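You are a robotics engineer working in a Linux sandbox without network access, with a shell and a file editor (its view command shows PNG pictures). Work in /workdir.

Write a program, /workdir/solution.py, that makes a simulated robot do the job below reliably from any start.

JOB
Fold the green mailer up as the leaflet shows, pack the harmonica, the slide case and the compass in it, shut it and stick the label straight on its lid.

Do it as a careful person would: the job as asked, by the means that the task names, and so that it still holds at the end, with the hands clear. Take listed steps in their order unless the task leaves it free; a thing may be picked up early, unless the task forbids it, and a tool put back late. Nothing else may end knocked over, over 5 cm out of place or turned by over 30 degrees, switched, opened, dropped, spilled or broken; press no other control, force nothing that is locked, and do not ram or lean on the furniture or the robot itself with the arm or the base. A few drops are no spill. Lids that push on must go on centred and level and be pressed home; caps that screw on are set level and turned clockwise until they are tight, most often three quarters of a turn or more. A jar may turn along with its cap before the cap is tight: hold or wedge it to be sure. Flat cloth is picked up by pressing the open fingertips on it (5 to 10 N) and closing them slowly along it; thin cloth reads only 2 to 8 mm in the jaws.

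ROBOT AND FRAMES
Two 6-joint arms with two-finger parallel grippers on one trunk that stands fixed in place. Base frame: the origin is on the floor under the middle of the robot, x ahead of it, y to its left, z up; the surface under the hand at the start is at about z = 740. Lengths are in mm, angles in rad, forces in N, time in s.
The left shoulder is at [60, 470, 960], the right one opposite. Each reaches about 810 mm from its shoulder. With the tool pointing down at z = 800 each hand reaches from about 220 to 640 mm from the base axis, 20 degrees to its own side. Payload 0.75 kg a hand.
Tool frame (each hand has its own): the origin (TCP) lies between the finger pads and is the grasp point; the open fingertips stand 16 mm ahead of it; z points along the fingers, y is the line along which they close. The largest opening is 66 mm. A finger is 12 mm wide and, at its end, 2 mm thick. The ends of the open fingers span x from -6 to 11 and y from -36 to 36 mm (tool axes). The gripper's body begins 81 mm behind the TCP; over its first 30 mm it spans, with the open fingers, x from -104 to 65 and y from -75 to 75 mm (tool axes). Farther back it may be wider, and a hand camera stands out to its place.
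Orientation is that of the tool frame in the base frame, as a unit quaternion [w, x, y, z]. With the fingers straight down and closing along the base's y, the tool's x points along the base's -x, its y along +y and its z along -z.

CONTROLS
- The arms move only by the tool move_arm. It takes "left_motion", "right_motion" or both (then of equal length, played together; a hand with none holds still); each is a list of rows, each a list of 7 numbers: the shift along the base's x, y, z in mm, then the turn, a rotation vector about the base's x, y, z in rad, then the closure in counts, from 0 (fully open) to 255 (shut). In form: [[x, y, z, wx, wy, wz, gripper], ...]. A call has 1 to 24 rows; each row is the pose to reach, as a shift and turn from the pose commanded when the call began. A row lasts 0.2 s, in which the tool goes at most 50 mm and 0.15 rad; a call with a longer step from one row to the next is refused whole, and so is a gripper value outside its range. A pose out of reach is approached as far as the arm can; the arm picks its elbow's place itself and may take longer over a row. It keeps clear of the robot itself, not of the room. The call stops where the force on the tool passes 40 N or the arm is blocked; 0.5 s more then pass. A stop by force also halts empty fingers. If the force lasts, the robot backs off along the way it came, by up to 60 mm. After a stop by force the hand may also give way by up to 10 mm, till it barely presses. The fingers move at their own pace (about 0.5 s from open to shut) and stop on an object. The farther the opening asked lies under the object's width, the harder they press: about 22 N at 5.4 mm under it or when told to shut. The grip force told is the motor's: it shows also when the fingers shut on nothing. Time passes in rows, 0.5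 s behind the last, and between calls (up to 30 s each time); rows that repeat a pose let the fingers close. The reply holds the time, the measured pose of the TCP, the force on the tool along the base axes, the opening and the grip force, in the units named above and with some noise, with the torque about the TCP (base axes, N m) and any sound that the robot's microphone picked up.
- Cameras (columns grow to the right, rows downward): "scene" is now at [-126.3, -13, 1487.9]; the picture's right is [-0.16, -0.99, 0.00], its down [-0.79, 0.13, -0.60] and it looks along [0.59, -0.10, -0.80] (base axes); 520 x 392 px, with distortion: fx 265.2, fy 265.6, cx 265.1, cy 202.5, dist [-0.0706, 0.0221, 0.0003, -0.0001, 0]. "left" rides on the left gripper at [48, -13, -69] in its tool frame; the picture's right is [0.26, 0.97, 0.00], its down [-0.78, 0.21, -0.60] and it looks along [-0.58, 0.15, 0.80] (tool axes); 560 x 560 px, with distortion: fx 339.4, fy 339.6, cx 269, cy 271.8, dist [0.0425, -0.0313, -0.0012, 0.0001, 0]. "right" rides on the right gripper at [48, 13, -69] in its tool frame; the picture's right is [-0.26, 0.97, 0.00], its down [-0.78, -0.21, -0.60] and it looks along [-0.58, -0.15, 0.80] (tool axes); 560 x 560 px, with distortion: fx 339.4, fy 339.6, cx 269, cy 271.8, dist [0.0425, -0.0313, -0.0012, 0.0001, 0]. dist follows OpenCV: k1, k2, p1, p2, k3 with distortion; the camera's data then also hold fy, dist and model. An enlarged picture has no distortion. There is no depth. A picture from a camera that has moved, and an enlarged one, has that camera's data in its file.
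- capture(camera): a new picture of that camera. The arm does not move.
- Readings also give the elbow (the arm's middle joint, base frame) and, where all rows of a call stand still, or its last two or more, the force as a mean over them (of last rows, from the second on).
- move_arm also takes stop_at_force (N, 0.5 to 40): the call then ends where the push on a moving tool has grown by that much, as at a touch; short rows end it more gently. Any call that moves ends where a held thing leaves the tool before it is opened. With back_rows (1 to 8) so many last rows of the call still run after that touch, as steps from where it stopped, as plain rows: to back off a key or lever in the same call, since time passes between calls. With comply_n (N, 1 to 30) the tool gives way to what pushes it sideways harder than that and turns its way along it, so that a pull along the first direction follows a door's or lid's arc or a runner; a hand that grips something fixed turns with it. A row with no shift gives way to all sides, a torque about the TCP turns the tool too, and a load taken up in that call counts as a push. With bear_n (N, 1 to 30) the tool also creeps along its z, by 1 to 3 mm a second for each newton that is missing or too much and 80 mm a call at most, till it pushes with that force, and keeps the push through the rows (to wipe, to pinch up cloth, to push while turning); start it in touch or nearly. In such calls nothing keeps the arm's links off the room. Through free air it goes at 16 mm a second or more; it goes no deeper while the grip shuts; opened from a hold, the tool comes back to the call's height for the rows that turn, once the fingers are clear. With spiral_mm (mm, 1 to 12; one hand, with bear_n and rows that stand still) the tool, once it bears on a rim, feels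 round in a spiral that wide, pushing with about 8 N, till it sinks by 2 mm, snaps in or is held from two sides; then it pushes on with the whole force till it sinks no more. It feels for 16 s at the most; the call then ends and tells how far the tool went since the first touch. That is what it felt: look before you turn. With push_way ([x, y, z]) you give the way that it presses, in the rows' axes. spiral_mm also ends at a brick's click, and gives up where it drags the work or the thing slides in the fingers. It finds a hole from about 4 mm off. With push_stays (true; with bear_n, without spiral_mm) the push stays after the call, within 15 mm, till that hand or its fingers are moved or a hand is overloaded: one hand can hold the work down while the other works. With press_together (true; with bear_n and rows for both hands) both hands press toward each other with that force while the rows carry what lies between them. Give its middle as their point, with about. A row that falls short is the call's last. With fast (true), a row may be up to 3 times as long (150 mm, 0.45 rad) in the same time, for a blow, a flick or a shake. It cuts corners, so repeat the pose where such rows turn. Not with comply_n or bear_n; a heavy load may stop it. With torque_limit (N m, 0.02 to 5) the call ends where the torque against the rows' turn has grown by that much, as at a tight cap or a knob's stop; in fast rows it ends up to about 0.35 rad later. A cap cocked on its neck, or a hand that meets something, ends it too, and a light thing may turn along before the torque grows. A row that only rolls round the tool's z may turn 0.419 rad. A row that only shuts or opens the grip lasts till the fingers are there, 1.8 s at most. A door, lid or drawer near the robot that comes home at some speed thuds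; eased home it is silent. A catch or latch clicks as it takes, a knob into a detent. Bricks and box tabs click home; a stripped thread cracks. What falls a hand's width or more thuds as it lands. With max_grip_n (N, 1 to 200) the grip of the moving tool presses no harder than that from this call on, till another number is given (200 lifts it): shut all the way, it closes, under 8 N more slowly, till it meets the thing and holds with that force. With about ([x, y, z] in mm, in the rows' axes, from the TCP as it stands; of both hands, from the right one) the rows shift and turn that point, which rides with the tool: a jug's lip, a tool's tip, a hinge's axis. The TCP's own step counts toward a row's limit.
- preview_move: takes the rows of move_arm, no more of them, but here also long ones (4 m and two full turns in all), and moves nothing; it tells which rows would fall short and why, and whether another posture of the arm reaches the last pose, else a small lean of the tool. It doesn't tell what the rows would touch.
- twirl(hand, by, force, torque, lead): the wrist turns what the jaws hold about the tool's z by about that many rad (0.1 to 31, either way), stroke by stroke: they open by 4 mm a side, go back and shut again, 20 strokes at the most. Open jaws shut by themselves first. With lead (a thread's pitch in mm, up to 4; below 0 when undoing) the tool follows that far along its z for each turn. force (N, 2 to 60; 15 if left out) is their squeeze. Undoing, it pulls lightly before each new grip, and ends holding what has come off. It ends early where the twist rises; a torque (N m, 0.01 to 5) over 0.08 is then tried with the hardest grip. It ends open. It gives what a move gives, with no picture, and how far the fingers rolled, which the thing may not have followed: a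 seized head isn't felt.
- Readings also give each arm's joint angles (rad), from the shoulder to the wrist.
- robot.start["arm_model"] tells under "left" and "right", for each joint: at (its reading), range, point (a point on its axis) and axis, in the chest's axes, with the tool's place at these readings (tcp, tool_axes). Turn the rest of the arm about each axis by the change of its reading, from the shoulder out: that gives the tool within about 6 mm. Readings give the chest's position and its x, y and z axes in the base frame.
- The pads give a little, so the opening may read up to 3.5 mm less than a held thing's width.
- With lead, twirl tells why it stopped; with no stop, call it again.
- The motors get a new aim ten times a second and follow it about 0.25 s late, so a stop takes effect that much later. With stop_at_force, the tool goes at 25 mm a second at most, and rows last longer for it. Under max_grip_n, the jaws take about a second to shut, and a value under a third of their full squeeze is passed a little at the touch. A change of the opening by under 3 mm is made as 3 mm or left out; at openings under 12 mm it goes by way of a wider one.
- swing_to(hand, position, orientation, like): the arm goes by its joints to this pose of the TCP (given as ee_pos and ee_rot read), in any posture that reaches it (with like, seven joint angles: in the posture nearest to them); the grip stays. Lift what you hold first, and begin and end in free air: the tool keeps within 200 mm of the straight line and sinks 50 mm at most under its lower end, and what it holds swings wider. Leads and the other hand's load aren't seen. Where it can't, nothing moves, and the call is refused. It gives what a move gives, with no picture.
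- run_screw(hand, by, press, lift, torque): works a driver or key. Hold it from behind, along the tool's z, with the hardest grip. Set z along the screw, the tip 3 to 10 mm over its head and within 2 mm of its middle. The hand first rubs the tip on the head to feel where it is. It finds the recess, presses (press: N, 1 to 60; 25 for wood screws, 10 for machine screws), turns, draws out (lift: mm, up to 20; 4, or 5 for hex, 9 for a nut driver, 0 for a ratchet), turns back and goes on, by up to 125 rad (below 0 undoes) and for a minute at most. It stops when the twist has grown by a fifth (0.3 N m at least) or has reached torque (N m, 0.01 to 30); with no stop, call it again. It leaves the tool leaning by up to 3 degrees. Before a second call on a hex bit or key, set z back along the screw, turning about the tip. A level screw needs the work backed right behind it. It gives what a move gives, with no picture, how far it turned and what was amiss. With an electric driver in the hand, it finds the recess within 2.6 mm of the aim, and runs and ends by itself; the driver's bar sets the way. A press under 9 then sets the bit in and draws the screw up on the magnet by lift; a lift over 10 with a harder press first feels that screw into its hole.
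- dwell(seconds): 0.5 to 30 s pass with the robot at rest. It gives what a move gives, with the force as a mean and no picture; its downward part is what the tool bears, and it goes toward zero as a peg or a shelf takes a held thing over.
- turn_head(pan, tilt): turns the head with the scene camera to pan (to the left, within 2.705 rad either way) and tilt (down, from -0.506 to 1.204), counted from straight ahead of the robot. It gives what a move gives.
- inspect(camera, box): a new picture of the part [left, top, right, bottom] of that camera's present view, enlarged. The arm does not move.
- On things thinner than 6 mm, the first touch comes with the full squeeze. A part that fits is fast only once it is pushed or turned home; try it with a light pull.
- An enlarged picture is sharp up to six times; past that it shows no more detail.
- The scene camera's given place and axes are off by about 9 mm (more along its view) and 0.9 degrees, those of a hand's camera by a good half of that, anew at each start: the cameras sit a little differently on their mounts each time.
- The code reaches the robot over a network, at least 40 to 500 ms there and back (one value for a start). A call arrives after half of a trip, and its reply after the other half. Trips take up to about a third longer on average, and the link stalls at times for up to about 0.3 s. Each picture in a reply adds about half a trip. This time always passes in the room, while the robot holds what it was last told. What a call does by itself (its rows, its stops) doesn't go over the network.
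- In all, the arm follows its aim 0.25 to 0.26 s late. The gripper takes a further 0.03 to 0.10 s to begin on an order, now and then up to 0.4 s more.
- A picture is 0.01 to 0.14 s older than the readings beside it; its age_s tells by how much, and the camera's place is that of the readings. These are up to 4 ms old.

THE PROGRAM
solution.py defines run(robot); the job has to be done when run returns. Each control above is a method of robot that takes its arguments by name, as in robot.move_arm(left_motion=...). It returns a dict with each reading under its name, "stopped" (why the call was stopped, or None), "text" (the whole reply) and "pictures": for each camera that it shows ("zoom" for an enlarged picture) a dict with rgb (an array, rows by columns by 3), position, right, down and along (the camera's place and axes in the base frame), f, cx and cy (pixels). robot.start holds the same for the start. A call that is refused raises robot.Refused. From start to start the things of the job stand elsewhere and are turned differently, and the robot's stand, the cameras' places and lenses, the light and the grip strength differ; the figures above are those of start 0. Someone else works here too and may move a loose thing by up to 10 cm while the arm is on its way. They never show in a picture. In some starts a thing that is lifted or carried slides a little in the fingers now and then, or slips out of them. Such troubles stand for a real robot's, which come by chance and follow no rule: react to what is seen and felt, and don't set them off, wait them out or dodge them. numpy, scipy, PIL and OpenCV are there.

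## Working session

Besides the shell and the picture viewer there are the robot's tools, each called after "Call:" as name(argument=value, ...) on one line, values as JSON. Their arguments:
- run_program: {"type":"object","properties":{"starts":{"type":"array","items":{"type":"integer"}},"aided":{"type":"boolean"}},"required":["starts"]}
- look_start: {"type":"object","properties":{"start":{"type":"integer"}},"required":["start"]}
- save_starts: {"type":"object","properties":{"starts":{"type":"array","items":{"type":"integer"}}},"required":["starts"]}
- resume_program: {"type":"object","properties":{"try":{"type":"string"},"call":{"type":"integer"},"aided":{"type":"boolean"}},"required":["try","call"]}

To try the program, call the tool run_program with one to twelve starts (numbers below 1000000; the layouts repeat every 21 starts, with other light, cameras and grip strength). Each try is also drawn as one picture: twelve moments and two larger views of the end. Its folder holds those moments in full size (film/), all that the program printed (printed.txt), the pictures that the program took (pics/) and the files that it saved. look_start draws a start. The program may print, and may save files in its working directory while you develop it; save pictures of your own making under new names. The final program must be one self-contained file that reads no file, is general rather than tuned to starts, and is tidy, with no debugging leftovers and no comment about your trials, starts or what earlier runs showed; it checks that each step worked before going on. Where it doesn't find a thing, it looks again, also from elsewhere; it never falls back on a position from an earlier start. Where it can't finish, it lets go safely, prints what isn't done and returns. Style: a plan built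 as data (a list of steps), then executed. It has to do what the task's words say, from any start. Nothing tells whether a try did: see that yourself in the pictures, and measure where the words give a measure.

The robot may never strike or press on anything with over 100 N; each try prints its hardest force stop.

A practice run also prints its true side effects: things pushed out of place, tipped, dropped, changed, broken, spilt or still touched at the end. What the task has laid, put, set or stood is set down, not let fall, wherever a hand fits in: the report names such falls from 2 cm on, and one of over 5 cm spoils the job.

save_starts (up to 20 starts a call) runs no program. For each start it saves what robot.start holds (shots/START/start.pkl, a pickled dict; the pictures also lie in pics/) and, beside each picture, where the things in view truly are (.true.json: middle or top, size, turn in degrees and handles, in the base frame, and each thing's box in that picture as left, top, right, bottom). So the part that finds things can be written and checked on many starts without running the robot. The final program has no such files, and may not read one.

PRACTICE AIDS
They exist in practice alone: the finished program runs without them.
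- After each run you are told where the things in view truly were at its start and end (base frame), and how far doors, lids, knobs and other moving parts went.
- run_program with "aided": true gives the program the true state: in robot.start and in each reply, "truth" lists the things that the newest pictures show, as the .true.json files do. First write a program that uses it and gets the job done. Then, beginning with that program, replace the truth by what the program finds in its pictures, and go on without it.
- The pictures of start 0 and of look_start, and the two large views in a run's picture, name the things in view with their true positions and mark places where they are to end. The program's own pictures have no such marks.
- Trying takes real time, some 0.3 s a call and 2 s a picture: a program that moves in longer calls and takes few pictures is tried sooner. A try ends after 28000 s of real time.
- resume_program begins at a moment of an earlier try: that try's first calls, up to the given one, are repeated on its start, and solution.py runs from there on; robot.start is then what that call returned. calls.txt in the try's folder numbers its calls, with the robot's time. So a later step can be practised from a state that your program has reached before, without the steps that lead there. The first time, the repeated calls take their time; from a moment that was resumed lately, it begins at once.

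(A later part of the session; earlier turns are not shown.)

```bash
cd /workdir; cat src/30_vision.py src/35_calibration.py src/40_things.py
```

```text
# ---------------------------------------------------------------- pictures

def camera_axes(view):
    u, _, v = np.linalg.svd(np.c_[view["right"], view["down"], view["along"]])
    return u @ v


def placed(view, position, axes):
    return {**view, "position": position, "right": axes[:, 0], "down": axes[:, 1], "along": axes[:, 2]}


def nudged(view, change):
    """The view with its camera turned by change[:3] and shifted by change[3:]."""
    return placed(view, view["position"] + change[3:], spin(change[:3]) @ camera_axes(view))


def project(view, points):
    ray = (np.asarray(points, float) - view["position"]) @ camera_axes(view)
    x, y = ray[..., 0] / ray[..., 2], ray[..., 1] / ray[..., 2]
    if view.get("dist") is not None:
        k1, k2, p1, p2, k3 = view["dist"]
        r = x * x + y * y
        gain = 1 + k1 * r + k2 * r ** 2 + k3 * r ** 3
        x, y = (x * gain + 2 * p1 * x * y + p2 * (r + 2 * x * x),
                y * gain + p1 * (r + 2 * y * y) + 2 * p2 * x * y)
    return np.stack([view["f"] * x + view["cx"], view.get("fy", view["f"]) * y + view["cy"]], -1)


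def blur(image, sigma):
    return cv2.GaussianBlur(np.asarray(image, np.float32), (0, 0), sigma)


def blobs(mask, size):
    """The parts of a mask that are at least size pixels thick."""
    return cv2.morphologyEx(mask.astype(np.uint8), cv2.MORPH_OPEN, np.ones((size, size)))


def green_and_hidden(view):
    """How much each pixel is green card (0 to 1), and where an arm hides the card."""
    rgb = blur(view["rgb"], .6)
    light = rgb.mean(-1)
    green = rgb[..., 1] - (rgb[..., 0] + rgb[..., 2]) / 2
    tint = blur(green, 1) / (blur(light, 1) + 8)
    plain = tint < .2
    bright = plain & (light > np.percentile(light[plain], 55))
    table_tint, table_light = np.median(tint[bright]), np.median(light[bright])
    dark = plain & (light < table_light * np.where(tint < table_tint - .025, .85, .66))
    hidden = cv2.dilate(blobs(dark, 7), np.ones((7, 7)))
    return np.clip((green / (light + 8) - table_tint - .07) / .18, 0, 1), hidden > 0


# ---------------------------------------------------------------- following the mailer

POSE = ("x", "y", "yaw")


class Tracker:
    """Fits a drawing of the mailer to one picture. A state is a dict of x, y, yaw and the folds."""

    def __init__(self, view):
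        self.view = view
        self.green, hidden = green_and_hidden(view)
        self.weight = np.float32(~hidden)

    def frames(self, state):
        rot, origin = frame((state["x"], state["y"], np.radians(state["yaw"])))
        return {name: (rot @ r, rot @ t + origin) for name, (r, t) in fold_frames(state).items()}

    def cuts_in_view(self, state):
        """For each panel, the pieces of cut edge that face the camera and that no panel hides."""
        frames, eye = self.frames(state), self.view["position"]
        middles = np.vstack([at_height(CUTS[n][:, :2].mean(1), CARD / 2) @ r.T + t for n, (r, t) in frames.items()])
        normals = np.vstack([at_height(CUTS[n][:, 2], 0) @ r.T for n, (r, _) in frames.items()])
        seen = ((eye - middles) * normals).sum(1) > 0
        for name, (rot, shift) in frames.items():
            points, ways = (middles - shift) @ rot, (eye - middles) @ rot
            share = (CARD / 2 - points[:, 2]) / (ways[:, 2] + 1e-9)
            seen &= ~((share > .002) & within(PANELS[name].outline, points + share[:, None] * ways))
        stops = np.cumsum([len(CUTS[name]) for name in frames])[:-1]
        return {name: CUTS[name][mask] for name, mask in zip(frames, np.split(seen, stops))}

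    def draw(self, state, cuts):
        """The mailer's green faces as 1, with the table and the brown cut edges as 0."""
        faces, edges = [], []
        for name, (rot, shift) in self.frames(state).items():
            outline, ends = PANELS[name].outline, cuts[name][:, :2]
            faces.append(np.vstack([at_height(outline, 0), at_height(outline, CARD)]) @ rot.T + shift)
            edges.append(np.hstack([at_height(ends, .5), at_height(ends[:, ::-1], CARD - .5)]) @ rot.T + shift)
        image = np.zeros(self.green.shape, np.uint8)
        pixels = np.int32(project(self.view, np.vstack(faces)) * 16)
        for corners in np.split(pixels, np.cumsum([len(f) for f in faces])[:-1]):
            cv2.fillConvexPoly(image, cv2.convexHull(corners), 1, shift=4)
        cv2.fillPoly(image, np.int32(project(self.view, np.vstack(edges)) * 16), 0, shift=4)
        return image

    def difference(self, state, cuts, sigma):
        step = max(1, int(sigma))
        image = (self.draw(state, cuts) - self.green) * self.weight
        return blur(cv2.resize(image, None, fx=1 / step, fy=1 / step, interpolation=cv2.INTER_AREA),
                    sigma / step).ravel() * step

    def cost(self, state, sigma=2):
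        return float((self.difference(state, self.cuts_in_view(state), sigma) ** 2).sum())

    def scan(self, state, name, angles):
        return min(({**state, name: a} for a in angles), key=self.cost)

    def jump(self, state):
        """The state shifted and turned to where it covers most of the picture's green."""
        small = dict(dsize=None, fx=.25, fy=.25, interpolation=cv2.INTER_AREA)
        pad = 40
        score = np.pad(cv2.resize((2 * self.green - 1) * self.weight, **small), pad)
        here = np.array([state["x"], state["y"], TABLE])
        pixels_per_mm = (project(self.view, here + np.eye(3)[:2]) - project(self.view, here)).T
        best = []
        for turn in range(-42, 43, 6):
            turned = {**state, "yaw": state["yaw"] + turn}
            shape = cv2.resize(np.float32(self.draw(turned, self.cuts_in_view(turned))), **small)
            _, peak, _, at = cv2.minMaxLoc(cv2.matchTemplate(score, shape, cv2.TM_CCORR))
            dx, dy = np.linalg.solve(pixels_per_mm, (np.array(at) - pad) * 4.0)
            best.append((peak, {**turned, "x": state["x"] + dx, "y": state["y"] + dy}))
        return max(best, key=lambda b: b[0])[1]

    def refine(self, state, spread, sigmas=(8, 8, 4, 4, 2, 2)):
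        """Gauss-Newton on the values named in spread, each held to its start by that spread."""
        names, start = list(spread), dict(state)
        pull = np.array([1 / spread[n] for n in names])
        for sigma in sigmas:
            cuts = self.cuts_in_view(state)
            error = self.difference(state, cuts, sigma)
            columns = []
            for name in names:
                d = (1 + sigma / 4) * (.4 if name == "yaw" else .8 if name in POSE else 1.5)
                low, high = (self.difference({**state, name: state[name] + e}, cuts, sigma) for e in (-d, d))
                columns.append((high - low) / (2 * d))
            slope, moved = np.array(columns), np.array([state[n] - start[n] for n in names])
            change = np.linalg.solve(slope @ slope.T / 4 + np.diag(pull ** 2), -slope @ error / 4 - pull ** 2 * moved)
            state = {**state, **{n: state[n] + c for n, c in zip(names, change)}}
        return state

    def misfit(self, state):
        """The area in which drawing and picture plainly differ, as a share of the green."""
        wrong = blobs(abs(self.draw(state, self.cuts_in_view(state)) - self.green) * self.weight > .7, 5)
        return wrong.sum() / max(1, self.green.sum())


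# ---------------------------------------------------------------- calibration on the flat blank

HALF_OUTLINE = (
    [(0, -104.5), (6, -106), (10, -110.5), (11, -115.3), (96, -115.3), (96, -113.8), (122.5, -111.8), (148, -97.8),
     (148, -63.5), (145, -60.5), (130, -60.5)],
    [(150, -58), (158, -58), (158, -54), (220.5, -51), (220.5, 51), (158, 54), (158, 58), (150, 58)],
    [(145, 60.5), (148, 63.5), (148, 97.8), (122.5, 111.8), (104, 113.2)],
    [(105, 123.5), (115, 133.5), (126, 147.5), (137, 164), (137, 201.5), (89, 218), (88.5, 225.5), (83, 226),
     (83, 254), (81, 263.5), (76, 271), (68.5, 276), (59, 278), (0, 278)])
Match = namedtuple("Match", "points pixels normals change")


def outline_samples():
    """Points along the flat blank's upper edge, and the outward normals there."""
    samples = []
    for run in HALF_OUTLINE:
        for a, b in zip(np.array(run), np.array(run[1:])):
            along, length = unit(b - a), np.linalg.norm(b - a)
            count = int((length - 3) / 4)
            for d in 1.5 + (np.arange(count) + .5) * (length - 3) / max(1, count):
                samples += [[(s * x, y) for x, y in (a + d * along, along[::-1] * [1, -1])] for s in HAND]
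    samples = np.array(samples)
    return at_height(samples[:, 0], CARD), at_height(samples[:, 1], 0)


def match_outline(view, pose, spread):
    """Find the blank's outline in a view, while correcting its camera by about spread (rad, mm)."""
    points, outward = outline_samples()
    world, beyond, further = (to_world(pose, points + d) for d in (0, outward / 2, np.cross(UP, outward) / 2))
    rgb = blur(view["rgb"], .7)
    green, light = rgb[..., 1] - (rgb[..., 0] + rgb[..., 2]) / 2, rgb.mean(-1)
    card = blur(green, .7) > .24 * (blur(light, .7) + 8)
    if card.sum() < 500:
        return None
    dark = cv2.dilate(blobs((light < .75 * np.median(light[card])) & ~card, 11), np.ones((11, 11)))
    change, each = np.zeros(6), np.arange(len(points))
    for reach in (60, 40, 25, 12, 6, 3, 3):
        camera = nudged(view, change)
        pixels = project(camera, world)
        normals = (project(camera, further) - pixels)[:, ::-1] * [1, -1]
        normals *= (np.sign(((project(camera, beyond) - pixels) * normals).sum(1))
                    / np.linalg.norm(normals, axis=1))[:, None]
        steps = np.arange(-reach - 2, reach + 2.1, .5)
        probes = (pixels[:, None] + steps[:, None] * normals[:, None]).transpose(2, 0, 1)[::-1]
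        levels = map_coordinates(green, probes, order=1, mode="nearest")
        drops = (levels[:, :-4] - levels[:, 4:]) * (map_coordinates(dark, probes, order=0, cval=1)[:, 2:-2] == 0)
        best = np.clip(np.argmax(drops * (1 - .3 * abs(steps[2:-2]) / reach), 1), 1, drops.shape[1] - 2)
        a, b, c = (drops[each, best + d] for d in (-1, 0, 1))
        found = steps[2:-2][best] + np.clip((a - c) / np.minimum(a - 2 * b + c, -1e-6), -2, 2) / 4
        good = (b > .2 * np.median(green[card])) & ((world - camera["position"]) @ camera["along"] > 20)
        good &= (pixels > 3).all(1) & (pixels < np.array(green.shape[::-1]) - 4).all(1)
        if good.sum() < 12:
            return None
        pixels = pixels + found[:, None] * normals

        def misses(c):
            return ((project(nudged(view, c), world[good]) - pixels[good]) * normals[good]).sum(1)

        def residuals(c):
            r = misses(c) / max(.5, reach / 8)
            return np.r_[np.sign(r) * np.sqrt(np.log1p(r * r)), c / np.repeat(spread, 3)]

        change = least_squares(residuals, change, x_scale=np.repeat([.01, 2], 3)).x
    if np.median(abs(misses(change))) > .6:
        return None
    kept = each[good][abs(misses(change)) < 1.5]
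    return Match(points[kept], pixels[kept], normals[kept], change)


def hand_view(side, joints, view, errors):
    """A hand's picture with its camera where the joints' offsets and the mount's errors put it."""
    (read_tcp, read_axes), (tcp, axes) = (forward(side, q)[:2] for q in (joints, joints + errors[:6]))
    return placed(view, tcp + axes @ (read_axes.T @ (view["position"] - read_tcp) + errors[9:]),
                  axes @ spin(errors[6:9]) @ read_axes.T @ camera_axes(view))


def solve_errors(rig, sightings, pose, first_pose):
    """Set both arms' errors to what fits all (side, joints, view, match) best; return the blank's pose."""
    spread = np.r_[np.radians([.5, .5, .7, 2.5, 2.5, 2.5]), [.008] * 3, [3] * 3]

    def residuals(x):
        errors = {LEFT: x[3:15], RIGHT: x[15:]}
        parts = [(x[:3] - first_pose) / [20, 20, .03], x[3:15] / spread, x[15:] / spread]
        for side, joints, view, match in sightings:
            pixels = project(hand_view(side, joints, view, errors[side]), to_world(x[:3], match.points))
            parts.append(((pixels - match.pixels) * match.normals).sum(1) * np.sqrt(20 / len(pixels)))
        return np.concatenate(parts)

    x = least_squares(residuals, np.r_[pose, rig.arms[LEFT].errors, rig.arms[RIGHT].errors],
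                      x_scale=np.r_[1, 1, .003, ([.003] * 9 + [1] * 3) * 2], max_nfev=8).x
    rig.arms[LEFT].errors, rig.arms[RIGHT].errors = x[3:15], x[15:]
    return x[:3]


# ---------------------------------------------------------------- finding the other things

class Block(namedtuple("Block", "pose size base")):
    """An upright box that stands base mm above the table. Its length lies along its frame's x."""

    def points(self):
        spans = [np.linspace(-s / 2, s / 2, int(s / 12) + 2) for s in self.size]
        return to_world(self.pose, lattice(*spans) + [0, 0, self.base + self.size[2] / 2])

    def covers(self, point):
        return (abs(to_local(self.pose, point)[:2]) < np.array(self.size[:2]) / 2).all()


Patch = namedtuple("Patch", "pose length width fullness")
Item = namedtuple("Item", "size round inset coloured colour")
ITEMS = {
    "harmonica": Item((100, 27, 18), False, (86, 23), (5, 13), lambda top: (top.red - .8 * top.yellow - .05) / .15),
    "slide case": Item((54, 54, 17), False, (44, 27), (0, 7), lambda top: (top.yellow - top.red - .3) / .3),
    "compass": Item((50, 50, 16), True, (47, 47), (1, 14), lambda top: (top.yellow + top.red - .6) / .25),
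}
BOARD_TOP = 8
LABEL_SIZE = (50, 76, 1)
FEEDER_SIZE = (120, 118, 75)
FEEDER_BEHIND_LABEL = 45
WHOLE_TABLE = ((180, -700), (800, 700))


class TopView:
    """The colours of a picture on a level grid, height mm above the table, between two corners."""

    def __init__(self, view, corners, height, pitch=.5):
        (x0, y0), (x1, y1) = corners
        self.pitch = pitch
        self.grid = np.stack(np.meshgrid(np.arange(x0, x1, pitch), np.arange(y0, y1, pitch), [TABLE + height]), -1)[:, :, 0]
        pixels = np.float32(project(view, self.grid))
        pixels[(self.grid - view["position"]) @ view["along"] < 30] = -9
        red, green, blue = cv2.split(cv2.remap(blur(view["rgb"], .7), pixels, None, cv2.INTER_LINEAR))
        self.light = (red + green + blue) / 3
        self.yellow = (np.minimum(red, green) - blue) / (self.light + 10)
        self.red = (red - green) / (self.light + 10)
        self.wood = (self.yellow > .15) & (self.red > .07)

    def patches(self, mask, thinnest, gap):
        """The rectangles round the parts of a mask that are thick enough, joined over gaps."""
        mask = blobs(mask, int(thinnest / self.pitch))
        count, labels = cv2.connectedComponents(cv2.dilate(mask, np.ones((int(gap / self.pitch) + 1,) * 2)))
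        found = []
        for k in range(1, count):
            hull = cv2.convexHull(np.float32(self.grid[(labels == k) & (mask > 0)][:, :2]))
            (x, y), (a, b), angle = cv2.minAreaRect(hull)
            found.append(Patch(np.array([x, y, np.radians(angle + 90 * (a < b))]), max(a, b), min(a, b),
                               cv2.contourArea(hull) / (a * b + 1)))
        return found


def best_patch(patches, length, width, tolerance):
    def misfit(patch):
        return max(abs(patch.length - length), abs(patch.width - width))

    return min((p for p in patches if misfit(p) < tolerance), key=misfit, default=None)


def draw_item(item, yaw, slant, pitch):
    """An item's coloured rim and sides as a view with this slant shows them at the level of its top."""
    def outline(size):
        corners = [cos_sin(a) for a in range(0, 360, 10)] if item.round else [(1, 1), (-1, 1), (-1, -1), (1, -1)]
        return (np.array(corners) * size[:2] / 2) @ rot_z(yaw)[:2, :2].T

    half = int((max(item.size) / 2 + 18) / pitch)
    image = np.zeros((2 * half + 1, 2 * half + 1), np.uint8)
    for size, depths, value in ((item.size, item.coloured, 1), (item.inset, (0, item.coloured[0]), 0)):
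        points = np.vstack([outline(size) + slant * depth for depth in depths])
        cv2.fillConvexPoly(image, cv2.convexHull(np.int32((points / pitch + half) * 16)), value, shift=4)
    return blur(image, 1)


def match_item(view, item, corners, base, yaws, pitch):
    """How well, and at which pose, an item's drawing fits between two corners."""
    top = TopView(view, corners, base + item.size[2], pitch)
    colour = blur(np.clip(item.colour(top), 0, 1), 1)
    ray = view["position"] - top.grid.mean((0, 1))
    fits = []
    for yaw in yaws:
        drawing = draw_item(item, yaw, ray[:2] / ray[2], pitch)
        shared, own = (cv2.filter2D(a, -1, b, borderType=cv2.BORDER_CONSTANT) for a, b in (
            (colour, drawing), (colour ** 2, np.float32(blur(drawing, 4 / pitch) > .01))))
        scores = 2 * shared / (own + (drawing ** 2).sum())
        at = np.unravel_index(scores.argmax(), scores.shape)
        fits.append((scores[at], *top.grid[at][:2], np.radians(yaw)))
    return max(fits)


def around(place, reach):
    return np.array(place[:2]) + np.outer([-1, 1], [reach, reach])


def find_item(view, name, corners, least_fit):
    """An item as a block that lies on the board or on the table, or None."""
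    item, base = ITEMS[name], BOARD_TOP
    _, *place, yaw = match_item(view, item, corners, base, range(0, 1 if item.round else 180, 6), 1.5)
    near = around(place, max(item.size) / 2 + 20)
    if TopView(view, near, base, 2).wood.mean() < .15:
        base = 0
    yaws = [0] if item.round else np.degrees(yaw) + np.arange(-6, 7)
    fit, *pose = match_item(view, item, near, base, yaws, .5)
    return Block(np.array(pose), item.size, base) if fit > least_fit else None


def find_label(view, corners):
    """The pose of the label on its feeder, with y along it from its free end."""
    top = TopView(view, corners, FEEDER_SIZE[2])
    paper = cv2.morphologyEx(top.light, cv2.MORPH_CLOSE, np.ones((7, 7)))
    patches = [patch for share in (.9, .85, .78, .7)
               for patch in top.patches(paper > share * np.percentile(paper, 99.5), 1.5, 0)]
    patch = best_patch(patches, *LABEL_SIZE[1::-1], 9)
    return patch and np.array([*patch.pose[:2], (patch.pose[2] + np.pi / 2) % np.pi - np.pi])


def feeder_under(label):
    """The feeder together with the label that hangs over its front."""
    depth = FEEDER_BEHIND_LABEL + (FEEDER_SIZE[1] + LABEL_SIZE[1]) / 2
    middle = to_world(label, [0, (depth - LABEL_SIZE[1]) / 2, 0])
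    return Block(np.r_[middle[:2], label[2]], (FEEDER_SIZE[0], depth, FEEDER_SIZE[2]), 0)


def find_board(view):
    top = TopView(view, WHOLE_TABLE, BOARD_TOP, 2)
    patch = best_patch(top.patches(top.wood, 10, 0), 260, 160, 70)
    return patch and Block(patch.pose, (patch.length, patch.width, BOARD_TOP), 0)


def leaflet_points(view):
    """Points that fill the room above the pale paper at the back of the table."""
    top = TopView(view, ((560, -350), (780, 350)), 0, 3)
    pale = (top.light > 1.25 * np.percentile(top.light, 35)) & (top.yellow < .15)
    foot = top.grid[::4, ::4][blobs(cv2.morphologyEx(np.uint8(pale), cv2.MORPH_CLOSE, np.ones((5, 5))), 7)[::4, ::4] > 0]
    return (foot + np.arange(0, 200, 25)[:, None, None] * UP).reshape(-1, 3)
```

```bash
cd /workdir; cat src/50_job.py src/55_survey.py src/60_handling.py
```

```text
# ---------------------------------------------------------------- the robot at its table

class Job:
    """The robot and what it knows of the table. Aims are given in the mailer's frame."""

    def __init__(self, robot):
        self.robot, self.rig = robot, Rig(robot)
        self.state = {"x": 350, "y": 0, "yaw": -90, **dict.fromkeys(FOLDS, 0)}
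        self.scene, self.scene_error = None, np.zeros(6)
        self.things, self.leaflet = {}, np.zeros((0, 3))
        self.load = {LEFT: (), RIGHT: ()}

    @property
    def pose(self):
        return np.array([self.state["x"], self.state["y"], np.radians(self.state["yaw"])])

    @pose.setter
    def pose(self, pose):
        self.state.update(x=pose[0], y=pose[1], yaw=np.degrees(pose[2]))

    def overview(self):
        self.scene = self.robot.capture(camera="scene")["pictures"]["scene"]
        return nudged(self.scene, self.scene_error)

    def zoom(self, points, margin=30):
        """An enlarged scene picture of these points and margin mm around them."""
        view = nudged(self.scene, self.scene_error)
        pixels = project(view, points)
        border = margin * view["f"] / np.linalg.norm(np.mean(points, 0) - view["position"])
        box = np.clip([pixels.min(0) - border, pixels.max(0) + border], 0, view["rgb"].shape[1::-1])
        reply = self.robot.inspect(camera="scene", box=[int(v) for v in box.ravel()])
        return nudged(reply["pictures"]["zoom"], self.scene_error)

    def hand_picture(self, side):
        arm = self.rig.arms[side]
        return hand_view(side, arm.joints, self.robot.capture(camera=HAND[side])["pictures"][HAND[side]], arm.errors)

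    def search(self):
        """Find the mailer anew in the whole scene."""
        tracker = Tracker(self.overview())
        self.state = tracker.refine(tracker.jump(tracker.jump(self.state)), dict(x=30, y=30, yaw=10), (4, 4, 2, 1))

    def look(self, *changed, **spread):
        """Update the mailer's pose and folds. The changed folds may be anywhere; spread tells
        by how many degrees others may have moved."""
        spread = {"x": 10, "y": 10, "yaw": 5, **dict.fromkeys(changed, 10), **spread}
        for _ in range(3):
            tracker = Tracker(self.zoom(card_points(self.pose, self.state)))
            state = self.state
            for name in changed:
                state = tracker.scan(state, name, range(0, 190 if "roll" in name else 125, 8))
            state = tracker.refine(state, spread)
            if tracker.misfit(state) < .1:
                self.state = state
                return
            self.search()
        raise Failed("the mailer is not to be made out")

    def zoom_on(self, corners, height):
        return self.zoom(at_height(lattice(*np.transpose(corners), [0])[:, :2], TABLE + height), 0)

    def scan_table(self, find, height, first_areas):
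        """What find(view, corners) gives first, in these areas and then all over the table."""
        tiles = [around((x, y), 190) for x in (370, 620) for y in (-400, 400, -150, 150, -600, 600)]
        for corners in [*first_areas, *tiles]:
            found = find(self.zoom_on(corners, height), corners)
            if found is not None:
                return found
        return None

    def locate_item(self, name):
        known = [self.things[n] for n in (name, "board") if n in self.things]
        block = self.scan_table(lambda view, corners: find_item(view, name, corners, .72), BOARD_TOP,
                                [around(thing.pose, 180) for thing in known])
        if block is None:
            raise Failed(f"the {name} is not to be found")
        self.things[name] = block
        return block

    def locate_label(self):
        label = self.scan_table(find_label, FEEDER_SIZE[2], [around(self.things["feeder"].pose, 150)]
                                if "feeder" in self.things else [around((400, 330), 190)])
        if label is None:
            raise Failed("the label is not to be found")
        self.things["feeder"] = feeder_under(label)
        return label

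    def locate_things(self):
        view = self.overview()
        self.leaflet, board = leaflet_points(view), find_board(view)
        if board:
            self.things["board"] = board
        self.locate_label()
        for name in ITEMS:
            self.locate_item(name)

    def surroundings(self):
        return np.vstack([self.leaflet, *[thing.points() for thing in self.things.values()]])

    def obstacles(self):
        return np.vstack([card_points(self.pose, self.state), self.surroundings()])

    def go(self, side, aim, bent_up=False):
        """Take a hand through free air to an aim in the base frame."""
        stops = Router(self.rig, side, self.obstacles(), self.load[side]).route(postures(side, aim)[bent_up])
        for start, end in zip(stops, stops[1:]):
            for joints in np.linspace(start, end, int(abs(end - start).max() / .9) + 2)[1:]:
                self.rig.swing(side, joints)

    def park(self, *sides):
        for side in sides or HAND:
            if np.linalg.norm(self.rig.arms[side].aim.tip - home(side).tip) > 1:
                self.go(side, home(side))

    def travel(self, side, aim, bent_up=False):
        self.go(side, aim.based(self.pose), bent_up)

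    def here(self, side):
        return self.rig.arms[side].aim.seen_from(self.pose)

    def together(self, ways, **options):
        return self.rig.move({side: [aim.based(self.pose) for aim in aims] for side, aims in ways.items()}, **options)

    def move(self, side, *aims, **options):
        return self.together({side: aims}, **options)

    def push(self, side, *aims, **options):
        """Move one hand while the other, which holds the mailer down, takes what the table's
        friction leaves of the push."""
        holder, pushes = self.here(-side), [np.multiply(aim.force, [1, 1, 0]) for aim in aims]
        answers = [holder.pushing(holder.force * UP - push * (1 - 5 / max(5, np.linalg.norm(push)))) for push in pushes]
        return self.together({side: aims, -side: answers}, steady=-side, **options)


# ---------------------------------------------------------------- step: get to know the room

Viewpoint = namedtuple("Viewpoint", "swivel tilt roll ahead aside distance")
VIEWPOINTS = [Viewpoint(*v) for v in (
    (20, 15, 0, 60, 80, 330), (70, 10, -50, 0, 40, 300), (80, 35, 40, 60, 60, 260), (45, 0, 70, 40, 100, 330),
    (90, 25, -100, 20, 120, 260), (60, 30, 0, -20, 150, 220), (30, 20, -130, 40, 120, 300))]


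def view_aim(side, pose, view):
    axes = rot_z(side * view.swivel) @ rot_y(-view.tilt) @ rot_z(-side * view.roll) @ DOWN
    target = np.array([pose[0] + view.ahead, pose[1] - side * view.aside, TABLE])
    tip = target - axes @ (view.distance * unit([-.35, -.1 * side, .93]) + [48, 0, -69] - TIP)
    tip[0] = max(tip[0], 290)
    inward = unit((shoulder(side) - tip) * [1, 1, 0])
    aims = [Aim(tip + d * inward, axes) for d in range(0, 200, 10)]
    return next((aim for aim in aims if freedom(side, [aim]) > 14), None)


def survey(job):
    """Find the blank and the things, and learn the arms' and cameras' errors from views of the blank."""
    job.park(RIGHT, LEFT)
    job.rig.read(job.robot.turn_head(pan=0.0, tilt=.95))
    job.search()
    job.look()
    job.locate_things()
    first_pose, sightings = job.pose, []
    for side in HAND:
        arm = job.rig.arms[side]
        for viewpoint in VIEWPOINTS:
            aim = view_aim(side, job.pose, viewpoint)
            if aim is None:
                continue
            job.go(side, aim)
            view = job.robot.capture(camera=HAND[side])["pictures"][HAND[side]]
            match = match_outline(hand_view(side, arm.joints, view, arm.errors), job.pose, (.08, 15))
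            if match:
                sightings.append((side, arm.joints, view, match))
                job.pose = solve_errors(job.rig, sightings, job.pose, first_pose)
        job.park(side)
        if sum(s[0] == side for s in sightings) < 4:
            raise Failed("too few views of the blank")
    pose, job.pose = job.pose, first_pose
    job.look()
    if np.linalg.norm((job.pose - first_pose) * [1, 1, 200]) > 3:
        raise Failed("the blank was moved")
    job.pose = pose
    for _ in range(2):
        match = match_outline(job.zoom(card_points(pose, {})), pose, (.02, 10))
        if match is None:
            raise Failed("the blank is not to be made out")
        job.scene_error = job.scene_error + match.change
    job.locate_things()


# ---------------------------------------------------------------- holding and moving the mailer

SQUARE = -np.pi / 2
ACROSS, DEEP = np.eye(3)[:2]


def leaning(azimuth, tilt, roll):
    """Fingers down, with the hand's body tilted towards an azimuth and rolled about the fingers."""
    return rot_z(azimuth) @ rot_y(tilt) @ tool_axes(-UP, -DEEP) @ rot_z(roll)


def sideways(tilt, bracket_in_front=False):
    """Fingers down and closing across the mailer, with the hand's body tilted to the right."""
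    return leaning(0, tilt, -90 if bracket_in_front else 90)


def by_finger(point, axes, width, towards, force=(0, 0, 0)):
    """The aim that puts at a point the one fingertip which lies towards that side of the hand."""
    return Aim(point - axes[:, 1] * np.sign(axes[:, 1] @ towards) * width / 2, axes, width, force)


def on_card(x, y, axes):
    """The shut fingertips in touch with card that lies on the table."""
    return Aim(np.array([x, y, CARD + 6 * abs(axes[2, 0]) + 2 * abs(axes[2, 1])]), axes, 0)


def press_on(job, aims, force, approach=100 * UP):
    """Bring each hand down on its aim and keep it pressing."""
    for side, aim in aims.items():
        job.travel(side, aim.shifted(approach))
    job.together({s: [a.shifted(.7 * approach), a.shifted(.06 * approach)] for s, a in aims.items()})
    job.together({s: [a, a.pushing(-force * UP)] for s, a in aims.items()}, step=3)


def lift_off(job, *sides, approach=100 * UP):
    eased = {side: job.here(side).pushing((0, 0, 0)) for side in sides}
    job.together({side: [aim, aim.shifted(approach)] for side, aim in eased.items()})


def wrist_bend(job, side, aims):
    """Whether these aims are better reached with the wrist bent up."""
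    based = [aim.based(job.pose) for aim in aims]
    return bool(freedom(side, based, True) > freedom(side, based, False))


UNDER_LID = np.array([0, -45, 130])


def floor_brace(side):
    """Both open fingertips on the middle of the floor, clear of the upright lid."""
    return Aim(np.array([0, -6, 4.0]), rot_x(12) @ sideways(0, True), OPEN).mirrored(side)


def sliding_grips(job):
    """Where to press to slide the mailer, how hard and from where to come. Two hands can turn it."""
    if job.state["lid"] > 70:
        return {RIGHT: Aim(np.array([0, 0, 60.0]), leaning(0, 20, 0), OPEN)}, 14, 70 * UP
    if max(job.state["left outer"], job.state["right outer"]) > 15:
        return {RIGHT: floor_brace(RIGHT)}, 22, UNDER_LID
    x, y = (75, 70) if job.state["back"] < 10 else (125, -10)
    square = rot_z(-90 - job.state["yaw"])
    grips = {side: on_card(x, y, sideways(25)).mirrored(side) for side in HAND}
    return {side: aim._replace(axes=square @ aim.axes) for side, aim in grips.items()}, 12, 90 * UP


class Crowding:
    """Rates places of the mailer by how close they bring it, and hands at work on it, to the
    things, the trunk and the ends of the joints. The work is a list of (side, aims)."""

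    def __init__(self, job, work):
        self.work, self.tree = work, cKDTree(job.surroundings())
        self.card = to_local(job.pose, card_points(job.pose, job.state))[::2]
        aims = [aim for _, aims in work for aim in aims]
        self.centres = np.vstack([a.tip + (hand_balls(a.width)[:, :3] - TIP) @ a.axes.T for a in aims])
        self.radii = np.tile(hand_balls(0)[:, 3], len(aims))

    def of_card(self, pose):
        return max(0, 15 - self.tree.query(to_world(pose, self.card), distance_upper_bound=15)[0].min()) ** 2

    def __call__(self, pose):
        room = (free_room(self.tree, to_world(pose, self.centres)) - self.radii).min()
        free = min(max(freedom(side, [a.based(pose) for a in aims], bent_up) for bent_up in (False, True))
                   for side, aims in self.work)
        return self.of_card(pose) + max(0, 12 - room) ** 2 + max(0, 12 - free) ** 2


def slide_mailer(job, goal, crowding):
    grips, force, approach = sliding_grips(job)
    start, middle = job.pose, (job.pose + goal) / 2
    detours = [np.r_[middle[:2] + (dx, dy), yaw] for dx in (0, -30) for dy in (0, -30, 30)
               for yaw in (middle[2], start[2], goal[2])]
    path = min((np.vstack([np.linspace(start, via, 5)[:-1], np.linspace(via, goal, 5)]) for via in detours),
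               key=lambda poses: sum(map(crowding.of_card, poses)) + np.linalg.norm(poses[4] - middle) / 3)
    press_on(job, grips, force, approach)
    ways = {}
    for side, grip in grips.items():
        tips = np.array([to_world(pose, grip.tip) for pose in path])
        ways[side] = [grip.based(start)._replace(tip=b, force=force * (.3 * unit(b - a + 1e-6 * UP) - UP))
                      for a, b in zip(tips, tips[1:])]
    job.rig.move(ways, step=10)
    job.pose = goal
    lift_off(job, *grips, approach=approach)
    job.park()


def make_room(job, *work):
    """With the hands out of the way, see where the mailer is, and slide it to where there is room
    for the work."""
    job.park()
    for _ in range(4):
        job.look()
        crowding, turnable = Crowding(job, work), len(sliding_grips(job)[0]) == 2
        askew = turnable and abs(job.pose[2] - SQUARE) > np.radians(6)
        if not askew and crowding(job.pose) < 20:
            return
        places = lattice(range(345, 420, 10), range(-120, 121, 10), [SQUARE if turnable else job.pose[2]])
        costs = [crowding(place) + np.linalg.norm(place - job.pose) / 20 for place in places]
        if not askew and min(costs) > .6 * crowding(job.pose) - 10:
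            return
        slide_mailer(job, places[np.argmin(costs)], crowding)
    raise Failed("the mailer does not slide to a free place")


def demand(condition, complaint):
    if not condition:
        raise Failed(complaint)
```

```bash
cd /workdir; cat src/65_walls.py src/90_plan.py; cat dev/harness.py dev/tr.sh dev/ed.py dev/gap.py
```

```text
# ---------------------------------------------------------------- steps: front wall, back wall, ears

class Flat(namedtuple("Flat", "hinge outward length axes")):
    """A panel that lies on the table, and the open hand whose outer finger works at its cut edge."""

    def at(self, angle, beyond=0, off=-1, press=0, lift=0, width=OPEN):
        cos, sin = cos_sin(angle)
        along, normal = cos * self.outward + sin * UP, cos * UP - sin * self.outward
        point = [*self.hinge, CARD / 2 + 6 * abs(self.axes[2, 0])] + (self.length + beyond) * along + off * normal
        return by_finger(point, self.axes, width, self.outward, lift * normal - press * along)


def pry(job, side, flat, top, press):
    """Stand a finger on the table, press it against the cut edge and take the edge up along its arc."""
    beside = flat.at(0, 8)
    job.travel(side, beside.shifted(70 * UP))
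    job.move(side, beside.shifted(50 * UP), beside.shifted(6 * UP))
    job.move(side, beside, beside.pushing(-5 * UP), step=2.5)
    job.push(side, flat.at(0, 6, press=2, lift=-4), flat.at(0, press=press, lift=-4), step=2.5)
    job.push(side, *[flat.at(a, press=np.interp(a, (22, 45), (press, min(press, 10))), lift=press / 5)
                     for a in np.linspace(0, top, 9)], step=4)
    job.rig.wait(6)
    job.push(side, flat.at(.7 * top, press=4), flat.at(.5 * top, 4), flat.at(.4 * top, 14), step=10)


FRONT_WALL = Flat((20, -56.5), -DEEP, 58.8, rot_x(12) @ leaning(0, 0, 180))
FRONT_HOLD = on_card(10, 19, leaning(148, 38, 150))
BACK_EAR = Flat((95, 82), ACROSS, 53, sideways(10))
BACK_HOLD = on_card(0, 20, leaning(258, 28, 170))
EAR_HOLD = on_card(-24, 9, leaning(240, 20, 148))


def behind_front(angle, force=0):
    """The outer finger behind the front wall, with its tip well past the wall's edge."""
    beyond, off, press, width = (np.interp(angle, (0, 12, 30, 60, 90, 120), values) for values in (
        (-1, -2, -5, -7, -8, -8), (-1, -9, -9, -6, -2, -2), (3, 3, 2, .7, 0, 0), (66, 66, 66, 60, 40, 20)))
    return FRONT_WALL.at(angle, beyond, off, force * press, force, width)


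def front_work():
    return [(RIGHT, [FRONT_WALL.at(0, 8), behind_front(90), behind_front(140)]), (LEFT, [FRONT_HOLD])]


def square_blank(job):
    make_room(job, *front_work(), *back_work())


def raise_front(job):
    make_room(job, *front_work())
    press_on(job, {LEFT: FRONT_HOLD}, 21)
    job.look("front")
    for press in (18, 20, 16):
        if job.state["front"] < 6:
            pry(job, RIGHT, FRONT_WALL, 40, press)
            job.look("front")
    start = job.state["front"]
    demand(start >= 6, "the front wall did not come up")
    job.travel(RIGHT, behind_front(start).shifted(50 * UP - 12 * DEEP))
    job.move(RIGHT, behind_front(start).shifted(-12 * DEEP), step=12)
    job.push(RIGHT, *[behind_front(a, 4) for a in np.linspace(start, 140, 14)], step=6)
    job.rig.wait(20)
    job.push(RIGHT, *[behind_front(a) for a in np.linspace(130, 68, 5)], step=10)
    job.move(RIGHT, job.here(RIGHT).shifted(60 * UP))
    job.state["front"] = 80
    lift_off(job, LEFT)
    job.park()
    job.look("front")
    demand(job.state["front"] > 70, "the front wall does not stand")


def round_back(angle, swing, dip, width, x, radius=43, force=(0, 0, 0)):
    """The jaws round the back wall's right end, with the lower finger behind it."""
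    rot, shift = fold_frames({"back": angle})["back"]
    (cos_swing, sin_swing), (cos_dip, sin_dip) = cos_sin(swing), cos_sin(dip)
    axes = (rot_x(-max(0, angle - 125) / 2) @ rot
            @ tool_axes([-cos_dip * cos_swing, -cos_dip * sin_swing, -sin_dip], UP))
    point = rot @ [x, 56.5 + radius, 0 if width else CARD / 2] + shift
    return Aim(point + axes[:, 1] * width / 2, axes, width, rot @ force)


def pinching_back(angle, down=0):
    return round_back(angle, 34, (85 - angle) / 10, 0, 82).pushing(-down * UP)


UNDER_BACK_EAR = [round_back(0, 0, 30, OPEN, x, radius).shifted(z * UP)
                  for x, radius, z in ((175, 35, 110), (160, 35, 30), (145, 38, 5))]


def back_work():
    return [(RIGHT, [BACK_EAR.at(0, 8)]), (LEFT, [BACK_HOLD]),
            (RIGHT, [*UNDER_BACK_EAR, round_back(65, 10, 16, 45, 96), pinching_back(85), pinching_back(146)])]


def raise_back(job):
    """The lid hangs on the back wall's edge, so a finger gets under the wall by way of its ear."""
    make_room(job, *back_work())
    press_on(job, {LEFT: BACK_HOLD}, 18)
    job.look()
    if job.state["back"] < 15 and job.state["right back ear"] < 22:
        pry(job, RIGHT, BACK_EAR, 66, 8)
        job.move(RIGHT, BACK_EAR.at(26, 35).shifted(70 * UP))
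        job.look("right back ear")
        demand(job.state["right back ear"] > 18, "the back ear did not come up")
    job.travel(RIGHT, UNDER_BACK_EAR[0], wrist_bend(job, RIGHT, back_work()[-1][1]))
    job.move(RIGHT, *UNDER_BACK_EAR, step=20)
    job.rig.settle(RIGHT)
    job.move(RIGHT, round_back(0, 0, 30, OPEN, 110, 40).shifted(3 * UP),
             round_back(4, 0, 30, OPEN, 98, force=(-3, 0, 1)), step=6)
    job.move(RIGHT, round_back(20, 0, 28, 60, 96, force=(-2, 0, 5)), round_back(65, 10, 16, 45, 96, force=(-2, 0, 5)),
             step=6, turn=.06)
    job.rig.wait(5)
    job.move(RIGHT, round_back(22, 0, 22, 45, 100), round_back(22, 0, 22, 45, 82, 41), step=8, turn=.08)
    job.move(RIGHT, *[round_back(*shape, 82, force=(0, 0, 2.5)) for shape in (
        (45, 6, 20, 40), (60, 15, 14, 35), (75, 26, 6, 28), (85, 34, 0, 22))], step=6, turn=.06)
    job.move(RIGHT, pinching_back(85), hold=4, max_grip_n=22)
    job.state.update({"back": 82, "right back ear": 10})
    demand(1.5 < job.rig.arms[RIGHT].width < 7, "the back wall is not between the fingers")
    job.move(RIGHT, pinching_back(85, 8))
    lift_off(job, LEFT, approach=70 * UP)
    job.park(LEFT)
    job.move(RIGHT, *[pinching_back(a, np.interp(a, (120, 146), (8, 13))) for a in np.linspace(85, 146, 8)],
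             step=6, turn=.06)
    job.rig.wait(20)
    job.move(RIGHT, *[pinching_back(a, 5) for a in np.linspace(140, 88, 5)], pinching_back(87), step=6, turn=.06)
    job.move(RIGHT, pinching_back(87).opened(30), hold=1, max_grip_n=200)
    job.move(RIGHT, job.here(RIGHT).backed(90))
    job.park()
    job.look("back", "right back ear", front=4, lid=3)
    demand(job.state["back"] > 70, "the back wall does not stand")


def behind_ear(state, side, wall, angle, out=36, off=-4):
    """The shut fingers behind an ear that stands at this angle."""
    swing = (135 - angle) / 145
    axes, y = (leaning(30 * swing - 14, 55, 0), 84.5) if wall == "back" else (leaning(3 - 17 * swing, 45, 0), -84.5)
    name = f"right {wall} ear"
    return Aim(on_panel({**state, name: angle}, name, 95 + out, y, off), axes, 0).mirrored(side)


def fold_ears(job, side):
    outward = side * ACROSS
    make_room(job, (-side, [EAR_HOLD.mirrored(side)]),
              *[(side, [behind_ear(job.state, side, wall, a, 45, -14) for a in (-10, 140)]) for wall in ("back", "front")])
    press_on(job, {-side: EAR_HOLD.mirrored(side)}, 15, 110 * UP)
    job.look()
    names = [part(side, wall + " ear") for wall in ("back", "front")]
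    for wall, name in zip(("back", "front"), names):
        def behind(*place):
            return behind_ear(job.state, side, wall, *place)

        start = job.state[name]
        if start > 65:
            continue
        clear = behind(start - 10, 45, -14)
        job.travel(side, clear.shifted(45 * outward + 80 * UP), wrist_bend(job, side, [clear, behind(140)]))
        job.move(side, clear.shifted(35 * outward + 45 * UP), clear)
        job.move(side, *map(behind, np.linspace(start, 138, 10)), step=9)
        job.rig.wait(16)
        clear = behind(70, 36, -14)
        job.move(side, *map(behind, np.linspace(138, 80, 4)), clear, clear.shifted(45 * outward + 60 * UP), step=14)
        job.state[name] = 79
    lift_off(job, -side, approach=110 * UP)
    job.park()
    job.look(*names, front=5, back=5)
    demand(min(job.state[name] for name in names) > 60, "an ear is not folded in")


# ---------------------------------------------------------------- the plan

def let_go(job):
    """Ease both hands, open them a little, draw them back and park them."""
    for side, arm in job.rig.arms.items():
        eased = arm.aim.pushing((0, 0, 0)).opened(max(arm.aim.width, min(OPEN, arm.width + 12)))
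        if eased.tip[2] < TABLE + 200:
            job.rig.move({side: [eased]}, hold=2, max_grip_n=200)
            job.rig.move({side: [eased.backed(40), eased.backed(70).shifted(40 * UP)]}, step=15)
    job.park()


Step = namedtuple("Step", "aim action arguments", defaults=((),))
PLAN = [
    Step("find the things and calibrate", survey),
    Step("square the blank", square_blank),
    Step("raise the front wall", raise_front),
    Step("raise the back wall", raise_back),
    Step("fold the right ears in", fold_ears, (RIGHT,)),
    Step("fold the left ears in", fold_ears, (LEFT,)),
]
TRIES = 3


def carry_out(job, step):
    for _ in range(TRIES):
        try:
            step.action(job, *step.arguments)
            return True
        except (Failed, job.robot.Refused) as trouble:
            print(f"Trouble while trying to {step.aim}: {trouble}")
        try:
            let_go(job)
        except (Failed, job.robot.Refused) as trouble:
            print(f"Trouble while letting go: {trouble}")
    return False


def run(robot):
    job = Job(robot)
    for number, step in enumerate(PLAN):
        if not carry_out(job, step):
            print("Not done:", "; ".join(step.aim for step in PLAN[number:]))
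            return
    print("The mailer is folded, packed, shut and labelled.")
"""logging proxy, truth comparison and snapshots round the program in src/"""
import sys,pickle,re,copy,traceback,time; sys.path.insert(0,'/workdir/dev')
import numpy as np, build
P=build.module(write=False)
np.set_printoptions(precision=1,suppress=True,linewidth=200)
NAMES={'front wall':'front','back wall':'back','lid':'lid','tuck flap':'flap'}
for h in ('left','right'):
    NAMES.update({h+' front ear':h+' front ear',h+' back ear':h+' back ear',h+' outer wall':h+' outer',h+' lid wing':h+' wing',h+' wall top':h+' rim',h+' inner wall':h+' inner'})
def ab(k): return {'front':'F','back':'B','lid':'L','flap':'T'}.get(k) or (k[0]+'t' if k.endswith('rim') else ''.join(w[0] for w in k.split()))
class Proxy:
    def __init__(s,robot,n=0):
        s.r=robot; s.start=robot.start; s.Refused=robot.Refused; s.n=n; s.log=[]; s.T={}; s.job=None; s.last=dict(robot.start); s.out=open('trace.txt','w'); s.pics=0; s.truth(robot.start)
    def truth(s,r):
        for t in r.get('truth') or []: s.T[t['name'].replace('green mailer ','')]={**t,'n':s.n}
    def trace(s,*a): print(s.n,*a,file=s.out,flush=True)
    def __getattr__(s,name):
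        def call(**kw):
            fr=[f for f in traceback.extract_stack() if f.filename=='prog' or f.filename.endswith('solution.py')]
            where='>'.join('%s:%d'%(f.name,f.lineno) for f in fr if f.name not in('run','send','play','move','together','push','set_order','swing','go','travel','call','<module>','attempt','carry_out'))
            r=getattr(s.r,name)(**kw); s.n+=1; s.truth(r); s.last.update(r); J=s.job
            e=dict(n=s.n,name=name,where=where,time=r.get('time'),text=r['text'],T=copy.deepcopy(s.T) if r.get('truth') else None,pictures={k:{a:b for a,b in v.items() if a!='rgb'} for k,v in r.get('pictures',{}).items()},kw={k:v for k,v in kw.items() if 'motion' not in k})
            if J is not None:
                e.update(state=dict(J.state),scene_error=J.scene_error,errors={k:a.errors for k,a in J.rig.arms.items()},joints={k:np.delete(s.last[h+'_joint angles'],2) for k,h in P.HAND.items()},things=dict((k,tuple(v)) for k,v in J.things.items()),leaflet=J.leaflet[:,0].min(initial=999),shift=getattr(J,'shift',None))
            s.log.append(e)
            extra=' | '.join(l for l in r['text'].split('\n') if l.startswith(('stopped','heard')) or 'out of reach' in l).replace('; the commanded pose is now the measured one','')
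            if name in('move_arm','dwell') and J is not None:
                t=''
                for k,h in P.HAND.items():
                    if name=='dwell' or h+'_motion' in kw:
                        a=copy.copy(J.rig.arms[k]); a.read(r); Rb=P.frame(J.pose)[0]; tip=a.true_aim().tip
                        t+=' |%s %s e%s f%s w%.0f/%.0f'%(h[0],P.to_local(J.pose,tip).round().astype(int),(Rb.T@(tip-a.aim.tip)).round(1),(Rb.T@r[h+'_ft_force']).round().astype(int),r[h+'_width'],r[h+'_grasp_force'])
                s.trace('%.0f'%r['time'],where,t,extra)
            elif name!='swing_to' or extra: s.trace(name,where,extra)
            if extra and 'left the tool' not in extra and 'click' not in extra: print(s.n,where,extra[:150])
            return r
        return call
    def true_state(s):
        o={NAMES[k]:t['now'] for k,t in s.T.items() if k in NAMES and t['n']==s.n and 'now' in t}
        t=s.T.get('green mailer')
        if t: o.update(x=t['centre'][0],y=t['centre'][1],yaw=t['yaw'],tilt=t['tilt'])
        return o
    def compare(s,state):
        o=s.true_state(); sh=getattr(s.job,'shift',np.zeros(3))
        t='%.0f,%.0f,%.1f'%tuple(state[k] for k in P.POSE)
        if 'x' not in o: return t+' '+' '.join('%s=%.0f'%(ab(k),state[k]) for k in P.FOLDS if abs(state[k])>3)
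        t+=' d%s%s '%((np.array([state[k]-o[k] for k in P.POSE])-sh),' TILT%d'%o['tilt'] if o['tilt'] else '')
        for k in P.FOLDS:
            w='%d+%d'%(o.get(k[:-4]+'rim',-1),o.get(k[:-4]+'inner',-1)) if 'roll' in k else '%d'%o[k] if k in o else '?'
            if abs(state[k])>3 or w not in('?','0','-1','1','0+0','-1+-1','2','-2'): t+='%s=%.0f/%s '%(ab(k),state[k],w)
        return t
def start(robot,resume=None):
    """returns the job; resume=(run folder, call)"""
    px=Proxy(robot,resume[1] if resume else 0)
    if resume:
        job=P.Job.__new__(P.Job); job.__dict__.update(pickle.load(open('/workdir/runs/%s/snap_%d.pkl'%resume,'rb'))); job.robot=job.rig.robot=px
        for h in P.HAND.values():
            if h+'_width' not in px.last: px.last.update(job.last)
    else: job=P.Job(px)
    px.job=job; return job
def snap(job,tag=''):
    px=job.robot; job.robot=job.rig.robot=None; job.last={k:v for k,v in px.last.items() if k not in('pictures','arm_model')}
    pickle.dump(dict(job.__dict__),open('snap_%d.pkl'%px.n,'wb')); job.robot=job.rig.robot=px; px.trace('SNAP',tag)
def finish(job): pickle.dump(job.robot.log,open('log.pkl','wb'))
_look=P.Job.look
def look(job,*a,**k):
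    _look(job,*a,**k); job.robot.trace('LOOK',job.robot.compare(job.state))
P.Job.look=look
def peek(job,tag=''):
    job.zoom(P.card_points(job.pose,job.state),70); o=job.robot.true_state()
    t=' '.join('%s=%d'%(ab(k) if k not in('x','y','yaw','tilt') else k,v) for k,v in o.items() if abs(v)>=2); job.robot.trace('PEEK',tag,t); return t
P.peek=peek
def true_pose(job):
    import blank
    T={k:v for k,v in job.robot.T.items() if v['n']==job.robot.n}; T['green mailer']=job.robot.T['green mailer']; p=blank.truepose(T); return np.array([p[0],p[1],np.degrees(p[2])])
def main(robot,resume=None,first=0,last=99,tries=None,before=None):
    job=start(robot,resume); px=job.robot
    if tries: P.TRIES=tries
    try:
        if before: before(job)
        for i,step in enumerate(P.PLAN):
            if not first<=i<=last: continue
            snap(job,'%d %s'%(i,step.aim)); n=px.n; ok=P.carry_out(job,step)
            if i==0 and ok:
                job.look()
                if px.T: job.shift=np.array([job.state[k] for k in P.POSE])-true_pose(job)
            line=[l for l in open('trace.txt') if ' LOOK ' in l][-1].split('LOOK')[1].strip()
            px.trace('END',i,step.aim,ok,line)
            if not ok: print('FAILED',i,step.aim,'@%d'%n,line); break
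        else: print('ok to',min(last,len(P.PLAN)-1),'@%d'%px.n,line)
        snap(job,'end')
    finally: finish(job)
#!/bin/bash
# tr.sh run from to : compact trace
awk -v a=$2 -v b=${3:-99999} '$1>=a && $1<=b' /workdir/runs/$1/trace.txt | grep -vE "^[0-9]+ (inspect|capture)" | sed -E 's/^([0-9]+) [0-9]+ ([a-z_]+:[0-9]+>)*/\1 /; s/>wait:[0-9]+//; s/\[ +/[/g; s/ +/ /g; s/\. / /g; s/\.\]/]/g' | cut -c1-190
def sub(p,*pairs):
    p='/workdir/src/'+p+'.py' if '/' not in p else p
    s=open(p).read()
    for a,b in zip(pairs[::2],pairs[1::2]):
        assert s.count(a)==1,(p,a,s.count(a)); s=s.replace(a,b)
    open(p,'w').write(s)
def swap(p,a,b,new):
    """replace from marker a up to (not including) marker b; b=None: to the end"""
    p='/workdir/src/'+p+'.py' if '/' not in p else p
    s=open(p).read(); i=s.index(a); j=s.index(b,i+1) if b else len(s)
    open(p,'w').write(s[:i]+new+s[j:])
import sys; sys.path.insert(0,'/workdir/dev')
import numpy as np, build, model as M
P=build.module(); np.set_printoptions(precision=1,suppress=True,linewidth=200)
def parts(side,aim,box=M.BOX): return M.hand(P.HAND[side],aim.tip,aim.axes,aim.width or 0,box)[0]
def gap(aims,folds=None,box=M.BOX,skip=(),n=3):
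    ps={s:parts(s,a,box) for s,a in aims.items()}; out={}
    for s in ps: out.update(M.gaps(ps[s],(ps[-s] if s==1 and -s in ps else [])+(M.card(folds) if folds is not None else []),box,skip))
    return M.worst(out,n)+' free '+' '.join('%d'%max(P.freedom(s,[a.based(box)],b) for b in (False,True)) for s,a in aims.items())
```

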